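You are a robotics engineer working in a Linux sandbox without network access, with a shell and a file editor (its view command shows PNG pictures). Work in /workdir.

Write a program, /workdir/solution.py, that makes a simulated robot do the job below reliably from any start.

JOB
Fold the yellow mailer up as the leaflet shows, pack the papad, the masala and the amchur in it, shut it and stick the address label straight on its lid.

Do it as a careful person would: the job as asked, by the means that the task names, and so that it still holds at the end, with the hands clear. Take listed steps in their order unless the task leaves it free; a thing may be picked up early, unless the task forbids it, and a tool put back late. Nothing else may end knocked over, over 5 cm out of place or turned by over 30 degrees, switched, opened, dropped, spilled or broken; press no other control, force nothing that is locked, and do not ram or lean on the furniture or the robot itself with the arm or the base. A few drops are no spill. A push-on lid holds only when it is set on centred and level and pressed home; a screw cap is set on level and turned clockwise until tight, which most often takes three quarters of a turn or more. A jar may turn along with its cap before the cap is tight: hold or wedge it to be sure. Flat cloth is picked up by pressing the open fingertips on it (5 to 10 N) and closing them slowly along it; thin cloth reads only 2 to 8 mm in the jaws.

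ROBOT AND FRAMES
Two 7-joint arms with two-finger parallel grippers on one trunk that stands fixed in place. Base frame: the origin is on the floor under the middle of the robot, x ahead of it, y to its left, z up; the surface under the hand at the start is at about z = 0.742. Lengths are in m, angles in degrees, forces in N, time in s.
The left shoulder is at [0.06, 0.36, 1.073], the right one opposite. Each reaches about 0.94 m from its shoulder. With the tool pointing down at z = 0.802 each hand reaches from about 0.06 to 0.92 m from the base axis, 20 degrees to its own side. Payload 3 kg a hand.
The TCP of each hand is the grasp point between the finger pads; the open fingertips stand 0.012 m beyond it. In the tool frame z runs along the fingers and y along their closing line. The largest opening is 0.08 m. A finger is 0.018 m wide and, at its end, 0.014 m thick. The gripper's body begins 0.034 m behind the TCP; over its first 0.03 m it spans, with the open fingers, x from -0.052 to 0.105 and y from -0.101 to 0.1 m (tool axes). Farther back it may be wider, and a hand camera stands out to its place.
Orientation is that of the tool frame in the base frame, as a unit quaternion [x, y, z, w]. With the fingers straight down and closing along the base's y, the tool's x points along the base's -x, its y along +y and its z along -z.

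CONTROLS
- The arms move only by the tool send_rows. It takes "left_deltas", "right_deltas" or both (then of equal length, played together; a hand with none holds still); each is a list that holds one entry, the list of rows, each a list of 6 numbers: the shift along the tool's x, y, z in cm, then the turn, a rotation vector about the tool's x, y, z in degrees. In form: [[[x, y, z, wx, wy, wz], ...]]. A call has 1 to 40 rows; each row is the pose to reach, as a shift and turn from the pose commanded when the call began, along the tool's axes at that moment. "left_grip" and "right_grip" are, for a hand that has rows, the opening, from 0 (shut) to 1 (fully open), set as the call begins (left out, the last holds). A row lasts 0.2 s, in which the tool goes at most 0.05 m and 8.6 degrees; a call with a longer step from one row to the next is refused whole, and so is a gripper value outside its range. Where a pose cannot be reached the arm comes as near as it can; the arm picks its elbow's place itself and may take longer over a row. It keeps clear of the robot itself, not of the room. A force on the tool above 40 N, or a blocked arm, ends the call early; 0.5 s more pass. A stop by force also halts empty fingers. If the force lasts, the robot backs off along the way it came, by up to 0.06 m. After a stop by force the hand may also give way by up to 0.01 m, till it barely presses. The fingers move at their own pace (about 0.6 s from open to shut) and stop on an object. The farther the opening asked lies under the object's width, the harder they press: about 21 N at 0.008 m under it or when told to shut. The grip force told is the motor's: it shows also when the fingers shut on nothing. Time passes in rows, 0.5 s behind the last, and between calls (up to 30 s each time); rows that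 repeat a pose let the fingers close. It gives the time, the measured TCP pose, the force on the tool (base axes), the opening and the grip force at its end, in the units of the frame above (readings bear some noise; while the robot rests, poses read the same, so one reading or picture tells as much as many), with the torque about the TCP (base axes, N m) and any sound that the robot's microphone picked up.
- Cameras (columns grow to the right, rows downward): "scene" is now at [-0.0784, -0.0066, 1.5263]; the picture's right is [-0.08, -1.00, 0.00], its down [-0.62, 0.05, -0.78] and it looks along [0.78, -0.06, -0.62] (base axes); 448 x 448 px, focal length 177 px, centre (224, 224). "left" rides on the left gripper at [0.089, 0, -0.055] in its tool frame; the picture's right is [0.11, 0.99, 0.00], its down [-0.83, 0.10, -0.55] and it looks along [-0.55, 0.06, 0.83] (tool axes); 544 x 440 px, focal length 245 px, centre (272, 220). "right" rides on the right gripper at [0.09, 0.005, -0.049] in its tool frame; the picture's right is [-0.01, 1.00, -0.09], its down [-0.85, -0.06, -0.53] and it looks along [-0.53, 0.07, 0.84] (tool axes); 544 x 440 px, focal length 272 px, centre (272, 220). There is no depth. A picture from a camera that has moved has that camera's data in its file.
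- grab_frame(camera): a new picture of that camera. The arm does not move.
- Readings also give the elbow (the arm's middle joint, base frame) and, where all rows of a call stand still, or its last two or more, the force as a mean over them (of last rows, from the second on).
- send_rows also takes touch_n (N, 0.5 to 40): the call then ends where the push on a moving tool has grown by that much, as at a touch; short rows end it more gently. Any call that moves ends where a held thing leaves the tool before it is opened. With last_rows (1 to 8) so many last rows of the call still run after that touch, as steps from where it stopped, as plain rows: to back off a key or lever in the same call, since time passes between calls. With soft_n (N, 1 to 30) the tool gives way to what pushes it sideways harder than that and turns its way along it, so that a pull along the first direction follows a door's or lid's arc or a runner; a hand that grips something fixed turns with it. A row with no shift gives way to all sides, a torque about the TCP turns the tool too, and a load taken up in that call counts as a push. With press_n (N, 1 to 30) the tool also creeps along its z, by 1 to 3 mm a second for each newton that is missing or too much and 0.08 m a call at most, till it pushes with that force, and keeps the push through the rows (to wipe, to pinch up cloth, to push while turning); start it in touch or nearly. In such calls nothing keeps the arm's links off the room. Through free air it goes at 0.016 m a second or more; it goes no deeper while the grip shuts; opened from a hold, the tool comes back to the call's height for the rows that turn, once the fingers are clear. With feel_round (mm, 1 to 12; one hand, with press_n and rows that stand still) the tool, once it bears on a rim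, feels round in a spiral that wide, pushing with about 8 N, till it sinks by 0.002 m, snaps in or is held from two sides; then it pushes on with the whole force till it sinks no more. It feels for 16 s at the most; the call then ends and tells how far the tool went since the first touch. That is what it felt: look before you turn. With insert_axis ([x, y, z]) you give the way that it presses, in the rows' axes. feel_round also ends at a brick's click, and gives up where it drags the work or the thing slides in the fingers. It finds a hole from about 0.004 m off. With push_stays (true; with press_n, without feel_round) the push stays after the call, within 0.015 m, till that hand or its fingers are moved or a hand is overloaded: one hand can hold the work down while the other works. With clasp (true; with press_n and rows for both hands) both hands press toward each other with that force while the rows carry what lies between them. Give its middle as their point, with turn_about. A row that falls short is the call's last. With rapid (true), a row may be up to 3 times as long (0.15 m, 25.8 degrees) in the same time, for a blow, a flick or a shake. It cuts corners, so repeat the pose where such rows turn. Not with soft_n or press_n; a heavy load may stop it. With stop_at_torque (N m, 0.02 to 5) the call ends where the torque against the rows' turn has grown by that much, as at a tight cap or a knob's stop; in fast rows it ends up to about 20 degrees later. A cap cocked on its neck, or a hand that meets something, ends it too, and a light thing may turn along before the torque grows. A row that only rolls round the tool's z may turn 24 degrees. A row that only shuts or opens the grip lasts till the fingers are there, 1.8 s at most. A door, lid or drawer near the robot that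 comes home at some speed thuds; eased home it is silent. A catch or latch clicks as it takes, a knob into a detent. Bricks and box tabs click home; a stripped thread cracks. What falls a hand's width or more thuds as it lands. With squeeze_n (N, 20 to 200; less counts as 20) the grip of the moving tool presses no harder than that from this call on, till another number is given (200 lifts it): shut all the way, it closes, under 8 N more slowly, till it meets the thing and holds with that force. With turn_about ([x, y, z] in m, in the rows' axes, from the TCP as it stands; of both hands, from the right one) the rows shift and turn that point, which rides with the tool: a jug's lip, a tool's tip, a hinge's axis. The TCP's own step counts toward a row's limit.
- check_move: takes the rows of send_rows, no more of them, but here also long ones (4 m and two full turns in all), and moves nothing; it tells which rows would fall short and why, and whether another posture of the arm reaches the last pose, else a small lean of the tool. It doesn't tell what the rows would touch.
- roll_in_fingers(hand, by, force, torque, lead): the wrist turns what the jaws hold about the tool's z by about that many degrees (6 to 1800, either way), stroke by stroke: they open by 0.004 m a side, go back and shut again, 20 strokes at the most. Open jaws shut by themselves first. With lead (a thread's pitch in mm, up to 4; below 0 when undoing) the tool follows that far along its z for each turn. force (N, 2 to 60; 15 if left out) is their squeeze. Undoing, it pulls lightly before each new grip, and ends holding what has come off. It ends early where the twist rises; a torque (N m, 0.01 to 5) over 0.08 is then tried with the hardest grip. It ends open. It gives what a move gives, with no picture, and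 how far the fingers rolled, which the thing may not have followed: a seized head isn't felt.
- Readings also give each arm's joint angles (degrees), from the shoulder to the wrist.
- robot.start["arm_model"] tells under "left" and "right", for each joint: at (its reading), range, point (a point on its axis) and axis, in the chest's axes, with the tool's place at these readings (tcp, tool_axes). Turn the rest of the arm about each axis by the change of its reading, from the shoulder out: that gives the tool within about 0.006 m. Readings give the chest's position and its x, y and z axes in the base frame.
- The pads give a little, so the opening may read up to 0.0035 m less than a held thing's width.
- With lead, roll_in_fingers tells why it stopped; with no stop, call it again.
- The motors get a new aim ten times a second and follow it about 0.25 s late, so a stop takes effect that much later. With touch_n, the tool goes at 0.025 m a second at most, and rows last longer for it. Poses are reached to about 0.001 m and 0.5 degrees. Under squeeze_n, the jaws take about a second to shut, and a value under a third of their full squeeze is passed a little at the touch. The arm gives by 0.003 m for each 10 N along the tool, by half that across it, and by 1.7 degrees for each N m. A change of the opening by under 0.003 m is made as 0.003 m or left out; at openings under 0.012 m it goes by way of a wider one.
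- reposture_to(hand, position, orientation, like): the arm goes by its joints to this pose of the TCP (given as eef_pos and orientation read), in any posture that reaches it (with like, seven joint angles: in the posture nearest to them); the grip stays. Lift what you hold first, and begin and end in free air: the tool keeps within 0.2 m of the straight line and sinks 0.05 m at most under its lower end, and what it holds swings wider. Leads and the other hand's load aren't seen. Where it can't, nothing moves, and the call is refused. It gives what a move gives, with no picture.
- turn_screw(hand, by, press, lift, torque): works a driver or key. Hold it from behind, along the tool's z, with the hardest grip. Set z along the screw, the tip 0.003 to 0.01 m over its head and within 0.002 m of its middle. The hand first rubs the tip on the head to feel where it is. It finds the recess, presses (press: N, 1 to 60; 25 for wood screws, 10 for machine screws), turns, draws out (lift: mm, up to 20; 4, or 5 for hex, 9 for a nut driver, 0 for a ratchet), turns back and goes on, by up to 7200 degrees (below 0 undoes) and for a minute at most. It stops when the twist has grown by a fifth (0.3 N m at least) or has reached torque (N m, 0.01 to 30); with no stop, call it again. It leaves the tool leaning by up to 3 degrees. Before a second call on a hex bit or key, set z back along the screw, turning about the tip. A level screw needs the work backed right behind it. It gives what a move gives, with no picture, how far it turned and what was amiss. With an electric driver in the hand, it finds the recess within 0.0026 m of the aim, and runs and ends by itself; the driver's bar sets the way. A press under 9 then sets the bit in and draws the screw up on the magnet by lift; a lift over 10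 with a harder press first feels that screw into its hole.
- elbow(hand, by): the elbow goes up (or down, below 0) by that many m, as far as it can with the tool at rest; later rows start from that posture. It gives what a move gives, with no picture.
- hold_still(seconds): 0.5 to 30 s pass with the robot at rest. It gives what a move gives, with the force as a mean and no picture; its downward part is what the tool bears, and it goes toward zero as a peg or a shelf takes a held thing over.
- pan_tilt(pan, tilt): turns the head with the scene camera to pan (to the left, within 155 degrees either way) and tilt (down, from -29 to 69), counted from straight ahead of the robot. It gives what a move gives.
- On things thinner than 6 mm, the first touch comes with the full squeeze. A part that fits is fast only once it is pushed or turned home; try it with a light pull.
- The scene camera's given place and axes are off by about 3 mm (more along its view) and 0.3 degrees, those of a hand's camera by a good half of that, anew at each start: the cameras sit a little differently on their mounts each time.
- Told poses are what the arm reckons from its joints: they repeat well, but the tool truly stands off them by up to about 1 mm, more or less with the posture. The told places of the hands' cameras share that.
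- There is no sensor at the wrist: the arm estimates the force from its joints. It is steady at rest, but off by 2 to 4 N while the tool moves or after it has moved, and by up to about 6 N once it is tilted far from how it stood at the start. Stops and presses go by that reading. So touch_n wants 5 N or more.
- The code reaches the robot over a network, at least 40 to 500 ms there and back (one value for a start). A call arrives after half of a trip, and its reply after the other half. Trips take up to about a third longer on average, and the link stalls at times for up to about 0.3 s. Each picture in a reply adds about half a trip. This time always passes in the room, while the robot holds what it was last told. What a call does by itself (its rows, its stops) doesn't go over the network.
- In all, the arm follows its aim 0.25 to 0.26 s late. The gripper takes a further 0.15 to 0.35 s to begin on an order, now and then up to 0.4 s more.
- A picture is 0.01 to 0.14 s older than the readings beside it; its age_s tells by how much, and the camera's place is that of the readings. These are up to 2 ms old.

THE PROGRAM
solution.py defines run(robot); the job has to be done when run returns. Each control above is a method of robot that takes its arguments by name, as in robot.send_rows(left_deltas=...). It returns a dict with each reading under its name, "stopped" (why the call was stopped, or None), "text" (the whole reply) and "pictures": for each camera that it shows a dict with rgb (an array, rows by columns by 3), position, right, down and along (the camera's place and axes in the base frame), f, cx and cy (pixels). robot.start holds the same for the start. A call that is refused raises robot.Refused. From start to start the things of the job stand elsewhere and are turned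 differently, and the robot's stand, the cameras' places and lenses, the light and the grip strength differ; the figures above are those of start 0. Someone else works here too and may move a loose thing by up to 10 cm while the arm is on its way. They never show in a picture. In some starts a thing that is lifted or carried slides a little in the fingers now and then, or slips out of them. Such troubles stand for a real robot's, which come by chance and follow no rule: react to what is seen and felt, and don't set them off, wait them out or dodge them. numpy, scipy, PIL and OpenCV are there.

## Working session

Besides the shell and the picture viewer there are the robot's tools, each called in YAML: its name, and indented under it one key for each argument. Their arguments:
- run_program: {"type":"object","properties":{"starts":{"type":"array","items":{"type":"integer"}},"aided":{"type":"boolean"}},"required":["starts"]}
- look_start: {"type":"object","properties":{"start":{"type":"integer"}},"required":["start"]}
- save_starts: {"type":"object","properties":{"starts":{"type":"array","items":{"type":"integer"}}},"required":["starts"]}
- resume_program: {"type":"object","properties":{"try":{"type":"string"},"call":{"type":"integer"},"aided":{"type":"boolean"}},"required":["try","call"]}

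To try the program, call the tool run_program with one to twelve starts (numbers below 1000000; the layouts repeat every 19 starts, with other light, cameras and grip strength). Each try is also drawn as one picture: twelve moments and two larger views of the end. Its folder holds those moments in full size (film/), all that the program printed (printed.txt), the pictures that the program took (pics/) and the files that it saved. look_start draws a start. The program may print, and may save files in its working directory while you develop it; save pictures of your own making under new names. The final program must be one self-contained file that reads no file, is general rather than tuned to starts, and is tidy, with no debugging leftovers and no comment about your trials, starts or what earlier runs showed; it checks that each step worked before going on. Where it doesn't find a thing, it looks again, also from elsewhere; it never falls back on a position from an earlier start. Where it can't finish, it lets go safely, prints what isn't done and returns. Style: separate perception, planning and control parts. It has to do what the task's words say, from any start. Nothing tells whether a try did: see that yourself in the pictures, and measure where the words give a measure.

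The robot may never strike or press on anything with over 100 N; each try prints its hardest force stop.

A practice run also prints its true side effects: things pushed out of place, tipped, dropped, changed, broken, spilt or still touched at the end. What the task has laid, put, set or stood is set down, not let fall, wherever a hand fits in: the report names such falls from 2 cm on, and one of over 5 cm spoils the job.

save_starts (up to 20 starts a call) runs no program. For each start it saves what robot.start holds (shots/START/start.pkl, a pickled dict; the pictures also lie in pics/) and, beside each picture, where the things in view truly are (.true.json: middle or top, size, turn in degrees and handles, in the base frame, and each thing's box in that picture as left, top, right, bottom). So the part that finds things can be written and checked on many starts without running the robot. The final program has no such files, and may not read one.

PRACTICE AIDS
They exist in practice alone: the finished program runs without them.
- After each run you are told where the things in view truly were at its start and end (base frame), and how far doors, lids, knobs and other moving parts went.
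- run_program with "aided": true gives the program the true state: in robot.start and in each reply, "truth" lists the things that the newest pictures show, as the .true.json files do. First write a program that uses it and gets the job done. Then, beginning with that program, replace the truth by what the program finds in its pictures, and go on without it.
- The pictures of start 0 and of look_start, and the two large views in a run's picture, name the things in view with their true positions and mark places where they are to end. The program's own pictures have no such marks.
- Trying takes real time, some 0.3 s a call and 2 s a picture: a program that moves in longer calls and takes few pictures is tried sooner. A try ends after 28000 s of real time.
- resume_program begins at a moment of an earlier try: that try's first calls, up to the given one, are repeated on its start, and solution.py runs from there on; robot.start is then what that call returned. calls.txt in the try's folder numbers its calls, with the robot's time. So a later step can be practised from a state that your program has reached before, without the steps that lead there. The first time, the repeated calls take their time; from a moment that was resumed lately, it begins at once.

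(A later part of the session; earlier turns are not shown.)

```bash
cd /workdir && awk '{if(length>m)m=length; if(length>120)a++; if(length>130)b++}END{print m,a,b}' solution.py; cat src/f_job.py src/g_run.py
```

```text
131 40 4


TRIES = 3
FORCE_LIMIT = 40                        # at which the robot stops a move, N
STIFFNESS = 3000                        # of an arm along its tool, N/m
ELBOW_OUT = 0.14                        # an elbow that stands outward keeps the wrist off the other arm
USUAL_BLANK = Mailer(0, 0, 0.742, 0, 0.178, 0.107, 0.058)
BLANK_SPREADS = dict(x=0.03, y=0.03, yaw=8, length=0.015, width=0.006, height=0.005)


class Job:
    """The steps of the job. Each begins by looking where things are, and ends by checking what it did."""

    def __init__(self, robot):
        self.robot, self.arms = robot, Arms(robot)
        self.go = self.arms.go
        self.box = self.room = self.label = None
        self.stations = None        # where the mailer is in the two stages of the work: x, y, yaw
        self.carried = None         # the carton that was last taken and not let go
        self.roll = None            # which way round the hand holds the label
        self.troubled = False       # whether something went wrong in the last step
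        self.cartons, self.views, self.surveys = {}, [], itertools.count()

    @property
    def station(self):
        return self.stations[int(stands(self.box))]

    @property
    def tall(self):
        """The parts of the mailer that a hand near the table has to keep clear of."""
        return [self.box, standing_lid(self.box)] if stands(self.box) else []

    # ---- Small moves

    def nudge(self, hand, u=0., v=0., z=0., **options):
        self.go(hand, nudged(self.box, self.arms.aim[hand], u, v, z), **options)

    def jaws(self, hand, opening, **options):
        self.go(hand, self.arms.aim[hand], opening, hold=1, **options)

    def press(self, hand, pose, opening=JAWS, force=18, over=0.08):
        self.go(hand, [raised(pose, over), raised(pose, 0.004)], opening)
        self.go(hand, raised(pose, -force / STIFFNESS), step=0.0015)

    def bear(self, hand, force, play=0.004):
        """Goes down till the hand presses with about this force, but not if it sinks by more than `play`."""
        lowest = self.arms.pose(hand)[2] - play
        for _ in range(7):
            missing = force - self.arms.force(hand)[2]
            if missing < 0.2 * force:
                return
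            if self.arms.pose(hand)[2] < lowest:
                break
            self.nudge(hand, z=-max(0.0025, missing / STIFFNESS), step=0.002)
        raise Failed('found nothing to hold down')

    def hold_floor(self, u, over=0.08):
        self.press('left', floor_hold(self.box, 'left', u), force=20, over=over)
        self.nudge('left', v=-0.003)
        self.bear('left', 26)

    def hold_wall(self, hand, u, **stance):
        pose = wall_hold(self.box, hand, u, **stance)
        self.go(hand, [raised(pose, 0.03), raised(pose, 0.005)], JAWS)
        self.bear(hand, 6, 0.01)
        self.nudge(hand, v=0.0025, step=0.002)
        self.bear(hand, 20)

    def leave_wall(self, hand):
        self.go(hand, [raised(self.arms.aim[hand], 0.03), standby_pose(self.box, hand)])

    def feel_edge(self, hand, pose_at):
        """Moves a finger along pose_at(distance) till a panel's edge holds it back. Returns that distance."""
        way, done = unit(pose_at(0.01)[:3] - pose_at(0)[:3]), -0.007
        for distance in (0.0025, 0.005, 0.0075):
            self.go(hand, [pose_at(part) for part in np.arange(distance, done + 1e-4, -0.0025)[::-1]])
            done, reached = distance, (self.arms.pose(hand) - pose_at(0))[:3] @ way
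            if distance - reached > 0.0015:
                return reached - 0.0003
        raise Failed('felt no edge')

    def feel_table(self, hand, pose, opening=None):
        """Sets the fingertips on the table. Returns how much higher than reckoned it is; beyond its edge, hardly any."""
        self.go(hand, [raised(pose, z) for z in (0.04, 0.004, 0.001, -0.0015, -0.0038)], opening)
        z = self.arms.pose(hand)[2] - pose[2] + 0.0002
        if z < -0.0029:
            z = 0
            self.go(hand, raised(pose, z))
        return z

    # ---- Looking

    def survey(self):
        """Finds and measures the blank, corrects the cameras by it, and finds everything else on the table."""
        arms, aside = self.arms, 0.04 * next(self.surveys)
        box, fit = find_blank(arms.look('scene'), USUAL_BLANK, BLANK_SPREADS)
        middle = box.to_base((0, 0.05, 0)) if fit > 0.5 else np.array([0.6, 0, box.z])
        above = {hand: np.array([min(middle[0] - 0.03, 0.6) - aside, middle[1] - s * (0.25 + aside), box.z + 0.36, 0, 15, 0])
                 for hand, s in SIGN.items()}
        arms.move(above, JAWS)
        self.robot.pan_tilt(pan=math.degrees(math.atan2(middle[1], middle[0])), tilt=50)
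        wide = [arms.look(camera) for camera in CAMERAS]
        box, fit = max((find_blank(view, USUAL_BLANK, BLANK_SPREADS) for view in wide), key=lambda found: found[1])
        if fit < 0.6:
            raise Failed('the flat mailer is not to be seen')
        box, _ = fit_edges(box, dict(BLANK_SPREADS, z=0.01), wide[:2], blank_edge)
        views, feeler = list(wide), min(HANDS, key=lambda hand: abs(np.linalg.norm(box.origin[:2] - shoulder(hand)) - 0.55))
        self.go('right', shifted(above['right'], (0, -0.1, 0)))
        for hand, s in SIGN.items():
            for pose in measuring_poses(box, hand):
                self.go(hand, pose)
                views.append(arms.look(hand))
            if hand == feeler:
                touch = tip_pose(box.origin + CARD * UP, bearing(hand, box.origin))
                self.go(hand, [raised(touch, 0.04), raised(touch, 0.012)], 0)
                if not self.go(hand, raised(touch, -0.015), step=0.0012, touch_n=7):
                    raise Failed('felt no table')
                box = box.but(z=tip_of(arms.pose(hand))[2] - CARD + 0.0003)
                self.go(hand, raised(touch, 0.2))
            self.go(hand, shifted(above[hand], (0, -0.1 * s, -0.1)), JAWS)
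        self.box, found = fit_edges(box, BLANK_SPREADS, views, blank_edge, mounts=CAMERAS)
        if quality(found) < 0.7:
            for mount in arms.mounts.values():
                mount[:] = 0
            raise Failed('the pictures of the mailer do not agree')
        table = find_table(wide[:2], self.box)
        self.label, fit = find_label(wide[:2], table)
        self.room = Room(table, find_leaflet(wide, table), feeder_under(self.label))
        self.cartons = find_cartons(wide[:2], table, (self.room.leaflet, self.room.feeder))
        if fit < 0.5 or len(self.cartons) < len(CARTONS):
            raise Failed('the label or a carton is not to be seen')

    def track(self, **expected):
        """Looks where the mailer is now; `expected` are hinge angles that should have changed."""
        self.views = [self.arms.look(camera) for camera in CAMERAS]
        box, fit = follow_mailer(self.box.but(**expected), self.views, expected)
        if fit < 0.42:
            raise Failed('the mailer is not where it was')
        self.box = box
        return box

    def watch(self, ahead=0., **expected):
        """Takes both hands high above the mailer's sides, and looks at it from there, or else from higher up.

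        Unless they go `ahead`, their cameras see the standing front wall edge-on.
        """
        poses = {hand: nudged(self.box, self.watch_pose(hand), v=ahead) for hand in HANDS}
        self.arms.move(poses, JAWS)
        with contextlib.suppress(Failed):
            return self.track(**expected)
        self.arms.move({hand: raised(pose, 0.1) for hand, pose in poses.items()})
        self.box = search_place(self.box.but(**expected), [self.arms.look(hand) for hand in HANDS], 0.28, 60)
        return self.track(**expected)

    def watch_pose(self, hand):
        return watch_pose(self.box.but(yaw=self.station[2]), hand)

    def unwind(self, hand):
        """Takes an arm, by its joints, from any posture in free air to where it watches."""
        self.arms.reposture(hand, self.watch_pose(hand), self.arms.usual_joints(hand, self.watch_pose(hand), 0))

    def ready(self, left=ELBOW_OUT, right=ELBOW_OUT):
        """Sets the elbows, and brings both hands down from where they watch."""
        poses = {hand: standby_pose(self.box, hand) for hand in HANDS}
        for hand, out in zip(HANDS, (left, right)):
            self.arms.settle(hand, poses[hand], out)
        self.arms.move(poses, JAWS)
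        return self.track()

    def folded(self, slack=10, **hinges):
        """Whether hinges are seen to rest near these angles. After trouble, they have to be seen clearly."""
        box = self.watch(0.06 * ('front' in hinges), **hinges)
        return all(box.get(name) > angle - slack and panel_quality(box, self.views, name) > 0.6 * self.troubled
                   for name, angle in hinges.items())

    def rolled(self, hand):
        """Whether a side wall has clicked home and is seen to stay up."""
        if self.arms.clicked:
            parts = 'outer', 'rim', 'inner', 'front_ear', 'back_ear'
            self.box = self.box.but(front=89, back=88, **{f'{hand}_{part}': 90 for part in parts})
        self.box = find_side(self.watch(), self.views, hand)
        return self.box.get(hand + '_outer') > 80

    def packed(self, name):
        """Whether a carton is seen in the box, or else was let go in it and is not seen beside it."""
        box = self.watch()
        finds = [find_cartons([view], self.room.table, (), box.origin, 0.12, CARD) for view in self.views[:2]]
        seen = [found[name] for found in finds if name in found] or [self.cartons[name]]
        return any(box.gap(carton.origin) < -0.02 for carton in seen)

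    def shut(self):
        """Whether the lid is seen to stay down."""
        box = self.watch(lid=90)
        down = lid_is_shut(box, self.views)
        self.box = box.but(lid=90, flap=90) if down else find_open_lid(box.but(flap=76), self.views)
        return down

    def labelled(self):
        """Whether the label is seen straight on the lid."""
        box = self.watch()
        label, fit = fit_label(self.views[:2], label_place(box))
        return fit > 0.4 and abs(wrap(label.yaw - box.yaw)) < 6

    def find_carton(self, name, hand):
        """Looks for a carton from above where it last was, then from higher up and all over the table."""
        last, room = self.cartons[name].origin, self.room
        spots = [room.table.to_base((SIGN[hand] * 0.3, v, 0)) for v in (0.1, -0.15)]
        for point, twist, height in [(last, 0, 0.14), (last, -30, 0.25)] + [(spot, 0, 0.36) for spot in [last] + spots]:
            self.go(hand, raised_clear(carton_watch_pose(point, hand, twist, height), room, self.tall), JAWS)
            found = find_cartons([self.arms.look(hand)], room.table, (room.leaflet, room.feeder), point, 1.15 * height)
            if name in found:
                self.cartons.update(found)
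                return found[name]
        raise Failed(f'the {name} is not to be seen')

    # ---- Making room

    def others(self, name):
        return [carton for key, carton in self.cartons.items() if key != name]

    def free_carton(self, name, hand):
        """Finds a carton, and slides it away from whatever leaves no room to grip it."""
        carton = self.find_carton(name, hand)
        plan = plan_clearing(carton, hand, self.room, self.others(name), self.tall)
        if plan is None:
            return carton
        pose, shift = plan
        self.go(hand, [raised(pose, 0.1), raised(pose, 0.004)], 0.008)
        self.bear(hand, 10, 0.01)
        self.go(hand, shifted(self.arms.aim[hand], shift), step=0.01)
        self.nudge(hand, z=0.06)
        self.cartons[name] = carton.but(x=carton.x + shift[0], y=carton.y + shift[1])
        return self.find_carton(name, hand)

    def take(self, name, hand):
        """Grips a carton across its width, and returns the hand's pose."""
        self.put_back()
        carton, views = self.free_carton(name, hand), []
        for height in (0.09, 0.03):
            self.go(hand, raised(grip_pose(carton, hand), height))
            views.append(self.arms.look(hand))
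        carton, fit = fit_carton(views, carton)
        if fit < 0.5 or fit_carton(views[-1:], carton)[1] < 0.35:
            raise Failed(f'the {name} is no longer there')
        pose = grip_pose(carton, hand)
        self.go(hand, raised(pose, 0.018), grip_opening(carton, self.others(name)), hold=1)
        if self.go(hand, pose, touch_n=12):
            raise Failed(f'met something beside the {name}')
        self.jaws(hand, 0, squeeze_n=20)
        if abs(self.arms.opening(hand) - carton.width) > 0.007:
            raise Failed(f'missed the {name}')
        self.arms.carrier, self.carried = hand, name
        self.cartons[name] = carton.but(width=self.arms.opening(hand) + 0.001)
        return pose

    def let_go(self, hand, opening):
        self.arms.carrier = self.carried = None
        self.jaws(hand, opening, squeeze_n=200)

    def set_down(self, place):
        hand, name = self.arms.carrier, self.carried
        self.go(hand, [raised(grip_pose(place, hand), z) for z in (0.035, 0.008, 0.001)])
        self.let_go(hand, place.width + 0.02)
        self.cartons[name] = self.cartons[name].but(x=place.x, y=place.y, yaw=place.yaw)
        self.nudge(hand, z=0.13)

    def put_back(self):
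        """If a carton is still in the hand after a failure, sets it down where it was taken."""
        if self.arms.carrier and self.carried:
            self.set_down(self.cartons[self.carried])

    def note_slip(self):
        """A carton that has slipped out of the fingers is to be looked for under them."""
        if self.carried and not self.arms.carrier:
            self.cartons[self.carried] = placed(self.cartons[self.carried], self.arms.pose(self.arms.moved[0])[[0, 1, 3]])
            self.carried = None

    def park(self, name, hand, place):
        self.go(OTHER[hand], aside_pose(self.box, OTHER[hand]))
        self.go(hand, raised(self.take(name, hand), 0.035))
        self.set_down(place)

    def make_room(self):
        """Chooses where the mailer is to be folded, and puts aside the cartons that lie in the way."""
        _, self.stations, moves = plan_layout(self.box, self.room, self.cartons)
        for move in moves:
            self.attempt(f'put the {move[0]} aside', partial(self.park, *move))

    def slide(self, ways_at):
        """Presses on the mailer with both hands and takes it along their ways, which ways_at(height) gives.

        Returns the index of the poses that they reached.
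        """
        for hand, way in ways_at(0.13).items():
            self.arms.settle(hand, way[0], ELBOW_OUT)
        for height, step in ((0.13, 0.04), (0.008, 0.04), (0.0015, 0.0015)):
            self.arms.move({hand: way[0] for hand, way in ways_at(height).items()}, 0.008, step)
        ways = ways_at(0.0015)
        with contextlib.suppress(Failed):
            self.arms.move({hand: way[1:] for hand, way in ways.items()}, step=0.02, swing=6, eased=False)
< truncated lines 302-391 >
...    self.press('right', panel_hold(box, 'right'), 0.064, 25, 0.07)
            self.swing_ear(hand, wall)
            self.nudge('right', z=0.1)
        elif wall == 'back':
            pose = crease_hold(box, 'left')
            way = [nudged(box, pose, v=-0.012, z=0.085), nudged(box, pose, v=-0.008, z=0.012)]
            self.go('left', way)
            self.press('left', pose, force=25, over=0.004)
            self.swing_ear(hand, wall)
            self.go('left', way[::-1] + [standby_pose(box, 'left')])
        else:
            self.hold_wall('left', 0.03)
            self.swing_ear(hand, wall)
            self.leave_wall('left')
        self.go(hand, standby_pose(box, hand))

    def roll_side(self, hand):
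        """Raises a side wall and rolls it over the ears, till its tab clicks into the floor."""
        s, holder = SIGN[hand], OTHER[hand]
        self.hold_wall(holder, self.ready(left=0. if hand == 'left' else ELBOW_OUT).length / 2 - 0.028)
        box, self.arms.clicked = self.track(), False
        hinge = box.length / 2
        if box.get(hand + '_rim') + box.get(hand + '_inner') > 82:
            strokes = [righting_way(box, hand), side_strokes(box, hand, hinge)[-1]]
        else:
            z = self.feel_table(hand, side_pose(box, hand, hinge, bite=-0.007), side_opening(box))
            with contextlib.suppress(Failed):       # once it has been lifted, the edge stands off the table
                hinge -= self.feel_edge(hand, lambda bite: raised(side_pose(box, hand, hinge, bite=bite), z))
            strokes = side_strokes(box, hand, hinge)
            strokes[0] = [raised(pose, z) for pose in strokes[0]]
        for stroke in strokes:
            self.go(hand, stroke, side_opening(box))
        self.go(hand, at(box, (s * (hinge - 0.0115), SIDE_V, box.height - 0.032)), 0.028, step=0.002, hold=2)
        if box.get(holder + '_outer') < 45:
            self.nudge(holder, v=0.005, step=0.002)
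        else:
            self.leave_wall(holder)
        self.lock(hand, s * (hinge - RIM / 2))
        if not self.arms.clicked:
            self.go(hand, sum(side_strokes(box, hand, hinge)[2:], [])[::-1], side_opening(box))
            raise Failed(f'the {hand} wall does not click home')
        u = box.to_local(self.arms.pose(hand)[:3])[0] - s * 0.005
        self.go(hand, lock_pose(box, hand, u, 0.006), 0.036)
        self.go(hand, lock_pose(box, hand, u, 0.075))
        self.leave_wall(holder)
        self.go(hand, standby_pose(box, hand), JAWS)

    def push(self, hand, pose, opening=None, **options):
        """Presses toward a pose as far as the force limit allows, unless the tab has clicked. Returns the force."""
        with contextlib.suppress(Failed):
            if not self.arms.clicked:
                self.go(hand, pose, opening, **options)
            return np.linalg.norm(self.arms.force(hand))
        return FORCE_LIMIT

    def lock(self, hand, u):
        """Pinches the double wall, then presses its rim down with the palm while the fingers loosely guide it.

        Friction lets the tab go only a little way each time, so both are repeated till it clicks.
        """
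        box, arms, depth = self.box, self.arms, 0.0065
        for opening in (0.0132, 0.0136, 0.013, 0.014, 0.0132, 0.0146, 0.0128, 0.0138, 0.0134, 0.015):
            self.push(hand, lock_pose(box, hand, u, 0.013), 0, step=0.002, hold=6)
            u, pinched = box.to_local(arms.pose(hand)[:3])[0], arms.opening(hand)
            if arms.clicked or pinched < 0.0055:
                return
            self.push(hand, lock_pose(box, hand, u, 0.013), max(opening, pinched + 0.0035), hold=4)
            for lean in (10, 12, 10, 12, 13, 14):
                self.push(hand, lock_pose(box, hand, u, 0.005, lean), step=0.003, swing=2)
                if pinched >= 0.0115:
                    break
                force = self.push(hand, lock_pose(box, hand, u, -depth, lean), step=0.0015, hold=3)
                depth = min(depth + np.clip((31 - force) / STIFFNESS, -0.002, 0.002), 0.014)
                if arms.squeeze(hand) > 12:
                    break
            self.push(hand, arms.aim[hand], arms.opening(hand) + 0.005, hold=1)
            self.push(hand, lock_pose(box, hand, u, 0.013), step=0.004, swing=3)

    # ---- Packing and shutting

    def pack(self, name):
        hand, index = packing_hand(self.box, self.cartons[name]), list(CARTONS).index(name)
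        s, box = SIGN[hand], self.ready()
        self.go(OTHER[hand], nudged(box, standby_pose(box, OTHER[hand]), u=-s * 0.06))
        self.go(hand, [raised(pose, 0.08) for pose in way_round(box, self.room, hand, grip_pose(self.cartons[name], hand))[:0:-1]])
        way = way_round(box, self.room, hand, self.take(name, hand))
        self.go(hand, way + [packing_pose(box, GRIP_BACK, s * 0.18, box.height + 0.035, -0.05)])
        box = self.track()
        places = plan_packing(box, [self.cartons[key].width for key in CARTONS], index)
        u = places[0][0]
        self.go(hand, [packing_pose(box, GRIP_BACK, *place)
                       for place in ((u, box.height + 0.035, -0.02), (u, box.height + 0.012), places[0])])
        if places[1:]:
            self.go(hand, [packing_pose(box, GRIP_BACK, *place) for place in places[1:]], step=0.008)
        self.let_go(hand, self.cartons[name].width + 0.005)
        u = places[-1][0]
        self.cartons[name] = self.cartons[name].but(**dict(zip('xy', box.to_base((u, 0, 0)))))
        self.go(hand, [packing_pose(box, GRIP_BACK, *place) for place in ((u, box.height + 0.02), (u, box.height + 0.05, -0.02))])
        self.go(hand, standby_pose(box, hand), JAWS)

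    def fold_wing(self, hand):
        s, holder = SIGN[hand], OTHER[hand]
        if hand == 'right':
            self.ready(left=0.2)
            self.hold_wall(holder, 0.035, back=18)
        else:                                   # turned away from the wing that is already folded in
            self.ready(0., 0.)
            self.hold_wall(holder, 0.035, back=16, aside=10, twist=-15)
        box = self.track()
        first = wing_pose(box, hand, 0, 0.012)
        self.go(hand, [nudged(box, first, u=s * 0.035), first], JAWS)
        self.go(hand, [wing_pose(box, hand, angle) for angle in (*range(0, 40, 8), *range(40, 131, 10), 138, 143, 147, 151, 155)])
        self.arms.wait(9)
        self.go(hand, [wing_pose(box, hand, angle) for angle in range(126, 65, -12)])
        self.nudge(hand, u=s * 0.05)
        self.leave_wall(holder)
        self.go(hand, standby_pose(box, hand))

    def fold_flap(self):
        self.hold_wall('left', self.ready(left=0.2).length / 2 - 0.017, back=14, twist=26)
        box = self.track()
        bent = box.get('flap') > 15
        rest = (box.get('lid'), box.get('flap')) if bent else (2, 0)
        first = flap_pose(box, *rest, 0.03)
        self.go('right', [nudged(box, first, u=0.14), first, flap_pose(box, *rest, 0.006)], 0)
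        lower = 0 if bent else self.feel_edge('right', lambda depth: flap_pose(box, *rest, -0.001 - depth)) + 0.0005
        bending, leaving = flap_ways(box.but(z=box.z - lower), *rest)
        self.go('right', bending)
        self.arms.wait(9)
        self.go('right', leaving)
        self.nudge('right', z=0.03)
        self.leave_wall('left')

    def tuck(self):
        box = self.ready()
        (first, *bending), (pinch, *lowering) = knee_ways(box, 0.056, 0.04)
        self.go('right', [nudged(box, first, u=u, z=z) for u, z in ((0.2, 0.03), (0, 0.03), (0, 0.003))], 0.056)
        self.go('right', bending)
        self.go('right', pinch, 0.04, step=0.002, hold=2)
        self.go('right', lowering)
        self.go('right', tuck_way(box, 0.04), step=0.003, swing=3)
        self.nudge('right', v=-0.002, z=0.06)
        self.jaws('right', 0)
        shut = at(box, (0, 0.02 - box.width / 2, box.height + 0.002), 90)
        self.go('right', [raised(shut, 0.006), shut], step=0.004)
        self.arms.wait(4)
        self.nudge('right', z=0.08)

    # ---- Labelling

    def turn_box(self):
        change = plan_turning(self.arms.models['right'], self.box, self.room)
        if change:
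            self.slide(partial(turning_poses, self.box, change))
            self.box = self.box.but(yaw=self.box.yaw + 0.8 * change)
            self.watch()

    def take_label(self):
        """Peels the label off its feeder by the end that stands out."""
        box, arms, views = self.ready(), self.arms, []
        for twist in (-35, 35):
            self.go('right', carton_watch_pose(self.label.origin, 'right', twist, 0.12))
            views.append(arms.look('right'))
        label, fit = fit_label(views, self.label, (8, 5, 3, 2, 1.3, 1))
        if fit < 0.6:
            self.label = max(find_label(views, self.room.table), (self.label, 0.6), key=lambda found: found[1])[0]
            raise Failed('the label is not where it was')
        cost, self.roll, (high, before, grip, lifted), taking = plan_label(arms.models['right'], label, box, self.room)
        if math.isinf(cost):
            raise Failed('the label is out of reach')
        self.nudge('right', z=0.06)
        upright = arms.aim['right'], arms.joints('right')
        arms.reposture('right', high, taking)
        self.go('right', [before, grip], 0.028)
        with contextlib.suppress(Failed):       # the jolt as the label comes away may count as an overload
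            self.go('right', [raised(grip, z) for z in (0, 0.002, 0.006)], 0, hold=2)
        self.go('right', lifted, 0, step=0.015)
        arms.carrier = 'right'
        arms.reposture('right', *upright)
        if fit_label([arms.look('right')], label)[1] > 0.7:
            arms.carrier = None
            raise Failed('the label stayed on its feeder')
        self.go('right', self.watch_pose('right'))

    def lay_label(self):
        """Lays the label's far end on the lid, and holds it there with the left hand while the right lets go."""
        box, arms = self.box, self.arms
        high, low, *way = label_lay_way(box, self.roll)
        arms.reposture('right', high, plan_laying(arms.models['right'], box, self.room, self.roll)[1])
        self.go('left', [at(box, (-0.2, 0, 0.14), -110), nudged(box, dab_pose(box, 0.05, 0.05, 18), u=-0.1)], 0)
        self.go('right', low)
        if np.linalg.norm(self.track().origin - box.origin) > 0.006:
            raise Failed('the mailer has moved')
        held, fit = find_held_label(self.views[0].within(*label_frame(box, low)), LABEL_GRIP)
        correction = label_correction(box, low, held) * (fit > 0.6 and abs(held.yaw) > 4)
        self.go('right', way + correction)
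        self.go('left', [dab_pose(box, 0.03, 0.03, 20), dab_pose(box, 0.022, 0.008, 20)])
        self.go('left', dab_pose(box, 0.022, 0, 20), step=0.002)
        arms.carrier = None
        for pose, step, hold in zip(label_leave_way(box, self.roll), (0.003, 0.0015, 0.003, 0.03), (3, 0, 0, 0)):
            with contextlib.suppress(Failed):
                self.go('right', pose + correction, 0.006, step=step, hold=hold)

    def press_label(self):
        box = self.box
        self.unwind('right')
        for v in np.linspace(0.028, -0.028, 5):
            self.go('left', [raised(self.arms.aim['left'], 0.012), dab_pose(box, v, 0.012), dab_pose(box, v, 0.003)], 0.012)
            self.go('left', dab_pose(box, v, -0.003), step=0.002)
        self.go('left', [dab_pose(box, 0, 0.05), at(box, (-0.2, 0, 0.14), -140)])

    # ---- The whole job

    def withdraw(self):
        """Lifts the hands off the work, first the one that moved last while the other still holds it down."""
        level = (self.box or USUAL_BLANK).z + 0.27
        for hands, most in ((self.arms.moved, 0.07), (HANDS, 0.12)):
            poses = {hand: self.arms.aim[hand] for hand in hands}
            with contextlib.suppress(Failed):
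                self.arms.move({hand: raised(pose, np.clip(level - pose[2], 0, most)) for hand, pose in poses.items()}, step=0.015)
        if self.stations is None:
            return
        for hand in sorted(HANDS, key=lambda hand: SIGN[hand] * (self.watch_pose(hand) - self.arms.aim[hand])[1]):
            try:
                self.go(hand, self.watch_pose(hand), JAWS)
            except Failed:
                with contextlib.suppress(Failed):
                    self.unwind(hand)

    def attempt(self, title, step, worked=None):
        """Does a step till `worked` says that it has. Steps without such a check fail by themselves."""
        for _ in range(TRIES):
            try:
                self.troubled = False
                step()
                if worked is None:
                    return
            except Failed as error:
                self.troubled = True
                print(f'While trying to {title}: {error}')
                self.note_slip()
                self.withdraw()
            with contextlib.suppress(Failed):
                if worked is not None and worked():
                    return
        raise GaveUp(title)

    def steps(self):
        """The steps in the leaflet's order: what each does, the action, and its check."""
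        yield 'find the things', self.survey
        yield 'make room', self.make_room
        yield 'slide the mailer into reach', self.drag
        yield 'fold up the front wall', self.fold_front, partial(self.folded, front=82)
        yield 'fold up the back wall', self.fold_back, partial(self.folded, back=82, lid=4)
        yield 'slide the mailer to where its sides are free', self.drag
        for hand, wall in itertools.product(HANDS[::-1], ('back', 'front')):
            yield (f'fold in the {hand} {wall} ear', partial(self.fold_ear, hand, wall),
                   partial(self.folded, 14, **{f'{hand}_{wall}_ear': 81}))
        for hand in HANDS:
            yield f'roll the {hand} wall over', partial(self.roll_side, hand), partial(self.rolled, hand)
        for name in CARTONS:
            yield f'pack the {name}', partial(self.pack, name), partial(self.packed, name)
        for hand in HANDS[::-1]:
            yield f'fold in the {hand} wing', partial(self.fold_wing, hand), partial(self.folded, **{hand + '_wing': 91})
        yield 'fold the flap', self.fold_flap, partial(self.folded, 16, flap=76, lid=9)
        yield 'shut the lid', self.tuck, self.shut
        yield 'turn the box for labelling', self.turn_box
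        yield 'take the label', self.take_label, lambda: self.arms.carrier
        yield 'lay the label on the lid', self.lay_label
        yield 'press the label on straight', self.press_label, self.labelled


def run(robot):
    job = Job(robot)
    steps = list(job.steps())
    try:
        while steps:
            job.attempt(*steps[0])
            del steps[0]
        print('The mailer is folded, packed, shut and labelled.')
    except GaveUp:
        with contextlib.suppress(Failed):
            job.put_back()
        job.withdraw()
        print('Not done:', '; '.join(title for title, *_ in steps))
```

run_program:
  starts: [80,81,82,83,84,85,86,87,88,89,90,91]

```text
start 80: the program ran to its end; ended at 697 s after 333 calls; force stops 0; side effects: none; picture: runs/090_start80/film.png
truly, at the start (base frame, m): yellow mailer middle [0.449, -0.037, 0.738], turned -79.0 degrees; papad middle [0.577, 0.329, 0.745], turned -80.0 degrees; yellow mailer inside top [0.454, -0.036, 0.739], turned -79.0 degrees; masala middle [0.659, 0.22, 0.747], turned -43.0 degrees; amchur middle [0.477, 0.308, 0.747], turned 34.0 degrees; address label middle [0.526, -0.348, 0.812], turned -70.0 degrees; label feeder middle [0.569, -0.333, 0.774], turned -70.0 degrees; yellow mailer right back ear middle [0.555, -0.135, 0.738], turned to 0.0 degrees (shut 90.0, open 0.0); yellow mailer right inner wall middle [0.487, -0.232, 0.738], turned to -0.0 degrees (shut 90.0, open 0.0); yellow mailer right wall top middle [0.481, -0.198, 0.738], turned to -0.0 degrees (shut 90.0, open 0.0); yellow mailer right lid wing middle [0.639, -0.111, 0.738], turned to 0.0 degrees (shut 90.0, open 0.0); yellow mailer right outer wall middle [0.474, -0.163, 0.738], turned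 to -0.0 degrees (shut 90.0, open 0.0); yellow mailer left lid wing middle [0.597, 0.103, 0.738], turned to 0.0 degrees (shut 90.0, open 0.0); yellow mailer left inner wall middle [0.412, 0.158, 0.738], turned to -0.0 degrees (shut 90.0, open 0.0); yellow mailer left back ear middle [0.51, 0.094, 0.738], turned to 0.0 degrees (shut 90.0, open 0.0); yellow mailer back wall middle [0.534, -0.02, 0.738], turned to -0.0 degrees (shut 90.0, open 0.0)
truly, at the end (base frame, m): yellow mailer middle [0.571, 0.096, 0.738], turned -73.0 degrees; papad middle [0.651, 0.434, 0.745], turned -78.0 degrees; yellow mailer inside top [0.576, 0.097, 0.739], turned -73.0 degrees; masala middle [0.708, 0.312, 0.747], turned -78.0 degrees; amchur middle [0.539, 0.443, 0.747], turned 12.0 degrees; address label middle [0.526, -0.348, 0.812], turned -70.0 degrees; yellow mailer right lid wing middle [0.672, 0.013, 0.854], turned to 0.0 degrees (shut 90.0, open 0.0); yellow mailer left lid wing middle [0.608, 0.222, 0.854], turned to 0.1 degrees (shut 90.0, open 0.0); yellow mailer tuck flap middle [0.649, 0.12, 0.934], turned to -0.0 degrees (shut 90.0, open 0.0); yellow mailer left front ear middle [0.508, 0.178, 0.772], turned to 82.3 degrees (shut 90.0, open 0.0); yellow mailer right front ear middle [0.565, -0.007, 0.772], turned to 82.3 degrees (shut 90.0, open 0.0); yellow mailer lid middle [0.64, 0.117, 0.853], turned to 3.5 degrees (shut 90.0, open 0.0); yellow mailer right back ear middle [0.635, 0.014, 0.772], turned to 79.3 degrees (shut 90.0, open 0.0); yellow mailer left back ear middle [0.578, 0.2, 0.772], turned to 79.1 degrees (shut 90.0, open 0.0); yellow mailer right inner wall middle [0.63, -0.094, 0.738], turned to 0.1 degrees (shut 90.0, open 0.0); yellow mailer right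 wall top middle [0.62, -0.061, 0.738], turned to -0.2 degrees (shut 90.0, open 0.0)
truly, parts that move: yellow mailer right back ear turns from 90 (shut) to 0 (open) degrees: 0 at the start, -6.6 to 135.2 on the way, 79.3 at the end; yellow mailer right inner wall turns from 90 (shut) to 0 (open) degrees: -0 at the start, -0 to 0.6 on the way, 0.1 at the end; yellow mailer right wall top turns from 90 (shut) to 0 (open) degrees: -0 at the start, -0.2 to 0.4 on the way, -0.2 at the end; yellow mailer right lid wing turns from 90 (shut) to 0 (open) degrees: 0 at the start, 0 to 0 on the way, 0 at the end; yellow mailer right outer wall turns from 90 (shut) to 0 (open) degrees: -0 at the start, -1.3 to -0 on the way, 0 at the end; yellow mailer left lid wing turns from 90 (shut) to 0 (open) degrees: 0 at the start, -0.3 to 15.5 on the way, 0.1 at the end; yellow mailer left inner wall turns from 90 (shut) to 0 (open) degrees: -0 at the start, -0 to 0.1 on the way, 0 at the end; yellow mailer left back ear turns from 90 (shut) to 0 (open) degrees: 0 at the start, -6.6 to 135 on the way, 79.1 at the end
While trying to roll the left wall over: the left wall does not click home
While trying to roll the left wall over: found nothing to hold down
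While trying to roll the left wall over: found nothing to hold down
Not done: roll the left wall over; roll the right wall over; pack the papad; pack the masala; pack the amchur; fold in the right wing; fold in the left wing; fold the flap; shut the lid; turn the box for labelling; take the label; lay the label on the lid; press the label on straight

start 81: the program ran to its end; ended at 1295 s after 559 calls; force stops 0; side effects: none; picture: runs/090_start81/film.png
truly, at the start (base frame, m): yellow mailer middle [0.464, -0.139, 0.745], turned -114.0 degrees; papad middle [0.498, 0.193, 0.752], turned -143.0 degrees; yellow mailer inside top [0.468, -0.141, 0.747], turned -114.0 degrees; masala middle [0.576, 0.148, 0.753], turned -70.0 degrees; amchur middle [0.711, 0.032, 0.754], turned 131.0 degrees; address label middle [0.599, -0.498, 0.819], turned -63.0 degrees; yellow mailer left inner wall middle [0.541, 0.034, 0.745], turned to -0.0 degrees (shut 90.0, open 0.0); yellow mailer right lid wing middle [0.571, -0.304, 0.745], turned to 0.0 degrees (shut 90.0, open 0.0); yellow mailer left wall top middle [0.529, 0.006, 0.745], turned to -0.0 degrees (shut 90.0, open 0.0); yellow mailer lid middle [0.615, -0.206, 0.745], turned to -0.0 degrees (shut 90.0, open 0.0); yellow mailer tuck flap middle [0.686, -0.238, 0.745], turned to -0.0 degrees (shut 90.0, open 0.0); label feeder middle [0.64, -0.477, 0.781], turned -63.0 degrees; yellow mailer right back ear middle [0.491, -0.28, 0.745], turned to 0.0 degrees (shut 90.0, open 0.0); yellow mailer left outer wall middle [0.516, -0.024, 0.745], turned to -0.0 degrees (shut 90.0, open 0.0); yellow mailer left front ear middle [0.437, 0.002, 0.745], turned to -0.0 degrees (shut 90.0, open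 0.0); yellow mailer back wall middle [0.54, -0.173, 0.745], turned to -0.0 degrees (shut 90.0, open 0.0)
truly, at the end (base frame, m): address label middle [0.54, -0.022, 0.803], turned -75.0 degrees; yellow mailer right wall top middle [0.558, -0.091, 0.803], turned to 94.0 degrees (shut 90.0, open 0.0); yellow mailer left wall top middle [0.507, 0.091, 0.804], turned to 78.7 degrees (shut 90.0, open 0.0); yellow mailer right lid wing middle [0.557, -0.082, 0.78], turned to 92.3 degrees (shut 90.0, open 0.0); yellow mailer right outer wall middle [0.559, -0.095, 0.774], turned to 89.5 degrees (shut 90.0, open 0.0); yellow mailer left lid wing middle [0.511, 0.082, 0.78], turned to 91.6 degrees (shut 90.0, open 0.0); yellow mailer left outer wall middle [0.507, 0.094, 0.774], turned to 89.6 degrees (shut 90.0, open 0.0); yellow mailer left inner wall middle [0.508, 0.087, 0.776], turned to 100.4 degrees (shut 90.0, open 0.0); yellow mailer right inner wall middle [0.557, -0.088, 0.775], turned to 85.3 degrees (shut 90.0, open 0.0); yellow mailer lid middle [0.533, 0.0, 0.801], turned to 91.5 degrees (shut 90.0, open 0.0); yellow mailer front wall middle [0.48, -0.015, 0.774], turned to 89.4 degrees (shut 90.0, open 0.0); yellow mailer tuck flap middle [0.483, -0.014, 0.773], turned to 88.1 degrees (shut 90.0, open 0.0); yellow mailer back wall middle [0.585, 0.014, 0.774], turned to 91.0 degrees (shut 90.0, open 0.0); mailer leaflet middle [0.896, -0.19, 0.877], turned -101.0 degrees; label feeder middle [0.64, -0.477, 0.781], turned -63.0 degrees
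truly, parts that move: yellow mailer left inner wall turns from 90 (shut) to 0 (open) degrees: -0 at the start, -0 to 130.5 on the way, 100.4 at the end; yellow mailer right lid wing turns from 90 (shut) to 0 (open) degrees: 0 at the start, 0 to 155.1 on the way, 92.3 at the end; yellow mailer left wall top turns from 90 (shut) to 0 (open) degrees: -0 at the start, -0.2 to 80.4 on the way, 78.7 at the end; yellow mailer lid turns from 90 (shut) to 0 (open) degrees: -0 at the start, -0 to 91.5 on the way, 91.5 at the end; yellow mailer tuck flap turns from 90 (shut) to 0 (open) degrees: -0 at the start, -0 to 127.4 on the way, 88.1 at the end; yellow mailer right back ear turns from 90 (shut) to 0 (open) degrees: 0 at the start, -6.8 to 136 on the way, 89.5 at the end; yellow mailer left outer wall turns from 90 (shut) to 0 (open) degrees: -0 at the start, -0 to 90.5 on the way, 89.6 at the end; yellow mailer left front ear turns from 90 (shut) to 0 (open) degrees: -0 at the start, -10.7 to 138.6 on the way, 89.5 at the end
The mailer is folded, packed, shut and labelled.

start 82: the program ran to its end; ended at 1189 s after 551 calls; force stops 0; side effects: none; picture: runs/090_start82/film.png
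truly, at the start (base frame, m): yellow mailer middle [0.46, 0.011, 0.733], turned -69.0 degrees; papad middle [0.34, 0.372, 0.741], turned -91.0 degrees; yellow mailer inside top [0.464, 0.012, 0.734], turned -69.0 degrees; masala middle [0.564, 0.322, 0.742], turned 120.0 degrees; amchur middle [0.515, 0.475, 0.742], turned -163.0 degrees; address label middle [0.7, -0.266, 0.807], turned -93.0 degrees; yellow mailer right wall top middle [0.517, -0.136, 0.733], turned to -0.0 degrees (shut 90.0, open 0.0); yellow mailer right outer wall middle [0.505, -0.105, 0.733], turned to -0.0 degrees (shut 90.0, open 0.0); yellow mailer right inner wall middle [0.529, -0.166, 0.733], turned to -0.0 degrees (shut 90.0, open 0.0); yellow mailer right back ear middle [0.575, -0.066, 0.733], turned to 0.0 degrees (shut 90.0, open 0.0); yellow mailer right front ear middle [0.428, -0.124, 0.733], turned to -0.0 degrees (shut 90.0, open 0.0); yellow mailer right lid wing middle [0.647, -0.029, 0.733], turned to 0.0 degrees (shut 90.0, open 0.0); yellow mailer back wall middle [0.536, 0.04, 0.733], turned to -0.0 degrees (shut 90.0, open 0.0); yellow mailer front wall middle [0.385, -0.018, 0.733], turned to 0.0 degrees (shut 90.0, open 0.0); yellow mailer lid middle [0.609, 0.069, 0.733], turned to -0.0 degrees (shut 90.0, open 0.0); label feeder middle [0.746, -0.268, 0.769], turned -93.0 degrees
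truly, at the end (base frame, m): address label middle [0.461, -0.07, 0.792], turned -71.0 degrees; yellow mailer left wall top middle [0.424, 0.04, 0.793], turned to 78.1 degrees (shut 90.0, open 0.0); yellow mailer right wall top middle [0.481, -0.133, 0.793], turned to 80.7 degrees (shut 90.0, open 0.0); yellow mailer left lid wing middle [0.428, 0.033, 0.769], turned to 90.5 degrees (shut 90.0, open 0.0); yellow mailer left outer wall middle [0.423, 0.044, 0.763], turned to 89.7 degrees (shut 90.0, open 0.0); yellow mailer left inner wall middle [0.425, 0.037, 0.765], turned to 101.0 degrees (shut 90.0, open 0.0); yellow mailer right lid wing middle [0.48, -0.125, 0.769], turned to 90.5 degrees (shut 90.0, open 0.0); yellow mailer right outer wall middle [0.482, -0.137, 0.763], turned to 89.6 degrees (shut 90.0, open 0.0); yellow mailer right inner wall middle [0.48, -0.13, 0.765], turned to 98.5 degrees (shut 90.0, open 0.0); yellow mailer lid middle [0.453, -0.046, 0.79], turned to 91.5 degrees (shut 90.0, open 0.0); yellow mailer front wall middle [0.404, -0.062, 0.762], turned to 89.2 degrees (shut 90.0, open 0.0); yellow mailer tuck flap middle [0.407, -0.062, 0.762], turned to 88.1 degrees (shut 90.0, open 0.0); yellow mailer back wall middle [0.5, -0.031, 0.763], turned to 91.2 degrees (shut 90.0, open 0.0); label feeder middle [0.745, -0.268, 0.769], turned -93.0 degrees
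truly, parts that move: yellow mailer right wall top turns from 90 (shut) to 0 (open) degrees: -0 at the start, -0.2 to 98.8 on the way, 80.7 at the end; yellow mailer right outer wall turns from 90 (shut) to 0 (open) degrees: -0 at the start, -1.5 to 90.4 on the way, 89.6 at the end; yellow mailer right inner wall turns from 90 (shut) to 0 (open) degrees: -0 at the start, -0.1 to 99.4 on the way, 98.5 at the end; yellow mailer right back ear turns from 90 (shut) to 0 (open) degrees: 0 at the start, -6.7 to 138 on the way, 89.4 at the end; yellow mailer right front ear turns from 90 (shut) to 0 (open) degrees: -0 at the start, -14.7 to 139.5 on the way, 89.4 at the end; yellow mailer right lid wing turns from 90 (shut) to 0 (open) degrees: 0 at the start, 0 to 153.6 on the way, 90.5 at the end; yellow mailer back wall turns from 90 (shut) to 0 (open) degrees: -0 at the start, -0 to 91.3 on the way, 91.2 at the end; yellow mailer front wall turns from 90 (shut) to 0 (open) degrees: 0 at the start, 0 to 141.8 on the way, 89.2 at the end
While trying to roll the right wall over: the right wall does not click home
The mailer is folded, packed, shut and labelled.

start 83: the program ran to its end; ended at 1162 s after 576 calls; force stops 0; side effects: none; picture: runs/090_start83/film.png
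truly, at the start (base frame, m): yellow mailer middle [0.618, -0.074, 0.737], turned -139.0 degrees; papad middle [0.834, 0.245, 0.745], turned -178.0 degrees; yellow mailer inside top [0.621, -0.077, 0.738], turned -139.0 degrees; masala middle [0.527, 0.329, 0.745], turned -19.0 degrees; amchur middle [0.623, 0.155, 0.745], turned -63.0 degrees; address label middle [0.81, -0.421, 0.811], turned -82.0 degrees; yellow mailer right back ear middle [0.597, -0.207, 0.737], turned to 0.0 degrees (shut 90.0, open 0.0); yellow mailer right outer wall middle [0.533, -0.149, 0.737], turned to -0.0 degrees (shut 90.0, open 0.0); yellow mailer right wall top middle [0.507, -0.171, 0.737], turned to 0.0 degrees (shut 90.0, open 0.0); yellow mailer right inner wall middle [0.482, -0.193, 0.737], turned to 0.0 degrees (shut 90.0, open 0.0); yellow mailer right lid wing middle [0.662, -0.267, 0.737], turned to -0.0 degrees (shut 90.0, open 0.0); yellow mailer back wall middle [0.676, -0.14, 0.737], turned to 0.0 degrees (shut 90.0, open 0.0); yellow mailer right front ear middle [0.483, -0.077, 0.737], turned to -0.0 degrees (shut 90.0, open 0.0); yellow mailer lid middle [0.733, -0.204, 0.737], turned to 0.0 degrees (shut 90.0, open 0.0); yellow mailer front wall middle [0.56, -0.008, 0.737], turned to -0.0 degrees (shut 90.0, open 0.0); yellow mailer left front ear middle [0.639, 0.059, 0.737], turned to -0.0 degrees (shut 90.0, open 0.0)
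truly, at the end (base frame, m): address label middle [0.546, -0.106, 0.798], turned -77.0 degrees; yellow mailer right wall top middle [0.559, -0.163, 0.799], turned to 80.4 degrees (shut 90.0, open 0.0); yellow mailer left wall top middle [0.522, -0.009, 0.8], turned to 78.3 degrees (shut 90.0, open 0.0); yellow mailer right lid wing middle [0.558, -0.153, 0.774], turned to 93.4 degrees (shut 90.0, open 0.0); yellow mailer right outer wall middle [0.56, -0.166, 0.768], turned to 89.6 degrees (shut 90.0, open 0.0); yellow mailer right inner wall middle [0.558, -0.159, 0.77], turned to 98.8 degrees (shut 90.0, open 0.0); yellow mailer left lid wing middle [0.526, -0.018, 0.774], turned to 92.7 degrees (shut 90.0, open 0.0); yellow mailer left outer wall middle [0.522, -0.006, 0.768], turned to 89.7 degrees (shut 90.0, open 0.0); yellow mailer left inner wall middle [0.523, -0.013, 0.77], turned to 100.9 degrees (shut 90.0, open 0.0); yellow mailer lid middle [0.541, -0.086, 0.796], turned to 91.4 degrees (shut 90.0, open 0.0); yellow mailer front wall middle [0.485, -0.099, 0.767], turned to 89.4 degrees (shut 90.0, open 0.0); yellow mailer tuck flap middle [0.488, -0.099, 0.767], turned to 88.1 degrees (shut 90.0, open 0.0); yellow mailer back wall middle [0.595, -0.073, 0.768], turned to 91.0 degrees (shut 90.0, open 0.0); label feeder middle [0.855, -0.414, 0.773], turned -82.0 degrees
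truly, parts that move: yellow mailer right back ear turns from 90 (shut) to 0 (open) degrees: 0 at the start, -6.1 to 138.1 on the way, 89.5 at the end; yellow mailer right outer wall turns from 90 (shut) to 0 (open) degrees: -0 at the start, -1 to 90.4 on the way, 89.6 at the end; yellow mailer right wall top turns from 90 (shut) to 0 (open) degrees: 0 at the start, -0.2 to 99 on the way, 80.4 at the end; yellow mailer right inner wall turns from 90 (shut) to 0 (open) degrees: 0 at the start, 0 to 109.3 on the way, 98.8 at the end; yellow mailer right lid wing turns from 90 (shut) to 0 (open) degrees: -0 at the start, -0 to 158.6 on the way, 93.4 at the end; yellow mailer back wall turns from 90 (shut) to 0 (open) degrees: 0 at the start, 0 to 91.2 on the way, 91 at the end; yellow mailer right front ear turns from 90 (shut) to 0 (open) degrees: -0 at the start, -12.2 to 139.9 on the way, 89.5 at the end; yellow mailer lid turns from 90 (shut) to 0 (open) degrees: 0 at the start, -0.1 to 91.4 on the way, 91.4 at the end
While trying to put the papad aside: found nothing to hold down
The mailer is folded, packed, shut and labelled.

start 84: the program ran to its end; ended at 1019 s after 555 calls; force stops 1, the hardest at 40 N; side effects: none; picture: runs/090_start84/film.png
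truly, at the start (base frame, m): yellow mailer middle [0.551, 0.026, 0.733], turned -74.0 degrees; papad middle [0.637, 0.236, 0.741], turned -68.0 degrees; yellow mailer inside top [0.555, 0.027, 0.735], turned -74.0 degrees; masala middle [0.648, 0.404, 0.742], turned 126.0 degrees; amchur middle [0.548, 0.358, 0.742], turned -1.0 degrees; address label middle [0.659, -0.322, 0.807], turned -44.0 degrees; yellow mailer right front ear middle [0.503, -0.095, 0.733], turned to -0.0 degrees (shut 90.0, open 0.0); yellow mailer right wall top middle [0.591, -0.109, 0.733], turned to -0.0 degrees (shut 90.0, open 0.0); yellow mailer right outer wall middle [0.582, -0.08, 0.733], turned to -0.0 degrees (shut 90.0, open 0.0); yellow mailer right inner wall middle [0.599, -0.138, 0.733], turned to -0.0 degrees (shut 90.0, open 0.0); yellow mailer left inner wall middle [0.502, 0.19, 0.733], turned to -0.0 degrees (shut 90.0, open 0.0); yellow mailer left wall top middle [0.511, 0.161, 0.733], turned to -0.0 degrees (shut 90.0, open 0.0); yellow mailer front wall middle [0.473, 0.003, 0.733], turned to 0.0 degrees (shut 90.0, open 0.0); yellow mailer right back ear middle [0.657, -0.049, 0.733], turned to 0.0 degrees (shut 90.0, open 0.0); yellow mailer left outer wall middle [0.52, 0.131, 0.733], turned to -0.0 degrees (shut 90.0, open 0.0); yellow mailer left back ear middle [0.599, 0.146, 0.733], turned to 0.0 degrees (shut 90.0, open 0.0)
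truly, at the end (base frame, m): address label middle [0.513, 0.08, 0.788], turned -86.0 degrees; yellow mailer left wall top middle [0.506, 0.178, 0.789], turned to 81.7 degrees (shut 90.0, open 0.0); yellow mailer right wall top middle [0.517, 0.02, 0.789], turned to 81.7 degrees (shut 90.0, open 0.0); yellow mailer left outer wall middle [0.506, 0.181, 0.761], turned to 89.5 degrees (shut 90.0, open 0.0); yellow mailer left lid wing middle [0.508, 0.169, 0.766], turned to 91.7 degrees (shut 90.0, open 0.0); yellow mailer right lid wing middle [0.518, 0.029, 0.766], turned to 91.2 degrees (shut 90.0, open 0.0); yellow mailer right outer wall middle [0.517, 0.017, 0.761], turned to 89.5 degrees (shut 90.0, open 0.0); yellow mailer left inner wall middle [0.506, 0.174, 0.763], turned to 97.5 degrees (shut 90.0, open 0.0); yellow mailer right inner wall middle [0.517, 0.024, 0.763], turned to 97.5 degrees (shut 90.0, open 0.0); yellow mailer lid middle [0.512, 0.099, 0.786], turned to 91.5 degrees (shut 90.0, open 0.0); yellow mailer front wall middle [0.457, 0.095, 0.761], turned to 89.4 degrees (shut 90.0, open 0.0); yellow mailer tuck flap middle [0.46, 0.096, 0.76], turned to 88.0 degrees (shut 90.0, open 0.0); yellow mailer back wall middle [0.565, 0.103, 0.761], turned to 91.0 degrees (shut 90.0, open 0.0); label feeder middle [0.691, -0.289, 0.769], turned -44.0 degrees
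truly, parts that move: yellow mailer right front ear turns from 90 (shut) to 0 (open) degrees: -0 at the start, -10.6 to 138.4 on the way, 89.5 at the end; yellow mailer right wall top turns from 90 (shut) to 0 (open) degrees: -0 at the start, -0.2 to 81.8 on the way, 81.7 at the end; yellow mailer right outer wall turns from 90 (shut) to 0 (open) degrees: -0 at the start, -1 to 90.6 on the way, 89.5 at the end; yellow mailer right inner wall turns from 90 (shut) to 0 (open) degrees: -0 at the start, -0.1 to 127.6 on the way, 97.5 at the end; yellow mailer left inner wall turns from 90 (shut) to 0 (open) degrees: -0 at the start, -0 to 130.7 on the way, 97.5 at the end; yellow mailer left wall top turns from 90 (shut) to 0 (open) degrees: -0 at the start, -0.1 to 81.9 on the way, 81.7 at the end; yellow mailer front wall turns from 90 (shut) to 0 (open) degrees: 0 at the start, 0 to 139.8 on the way, 89.4 at the end; yellow mailer right back ear turns from 90 (shut) to 0 (open) degrees: 0 at the start, -6.8 to 136.8 on the way, 89.5 at the end
While trying to put the papad aside: the papad is no longer there
The mailer is folded, packed, shut and labelled.

start 85: the program ran to its end; ended at 1091 s after 570 calls; force stops 0; side effects: none; picture: runs/090_start85/film.png
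truly, at the start (base frame, m): yellow mailer middle [0.451, -0.283, 0.737], turned -119.0 degrees; papad middle [0.514, 0.102, 0.744], turned 157.0 degrees; yellow mailer inside top [0.455, -0.285, 0.738], turned -119.0 degrees; masala middle [0.525, -0.001, 0.745], turned -111.0 degrees; amchur middle [0.764, -0.08, 0.746], turned 90.0 degrees; address label middle [0.633, -0.643, 0.811], turned -130.0 degrees; yellow mailer left inner wall middle [0.538, -0.125, 0.737], turned to -0.0 degrees (shut 90.0, open 0.0); yellow mailer left wall top middle [0.522, -0.154, 0.737], turned to -0.0 degrees (shut 90.0, open 0.0); yellow mailer right outer wall middle [0.397, -0.383, 0.737], turned to -0.0 degrees (shut 90.0, open 0.0); yellow mailer right front ear middle [0.329, -0.335, 0.737], turned to -0.0 degrees (shut 90.0, open 0.0); yellow mailer right wall top middle [0.381, -0.412, 0.737], turned to -0.0 degrees (shut 90.0, open 0.0); yellow mailer right inner wall middle [0.365, -0.44, 0.737], turned to -0.0 degrees (shut 90.0, open 0.0); yellow mailer left outer wall middle [0.506, -0.183, 0.737], turned to -0.0 degrees (shut 90.0, open 0.0); yellow mailer front wall middle [0.378, -0.243, 0.737], turned to 0.0 degrees (shut 90.0, open 0.0); yellow mailer right back ear middle [0.474, -0.414, 0.737], turned to 0.0 degrees (shut 90.0, open 0.0); yellow mailer left back ear middle [0.574, -0.231, 0.737], turned to 0.0 degrees (shut 90.0, open 0.0)
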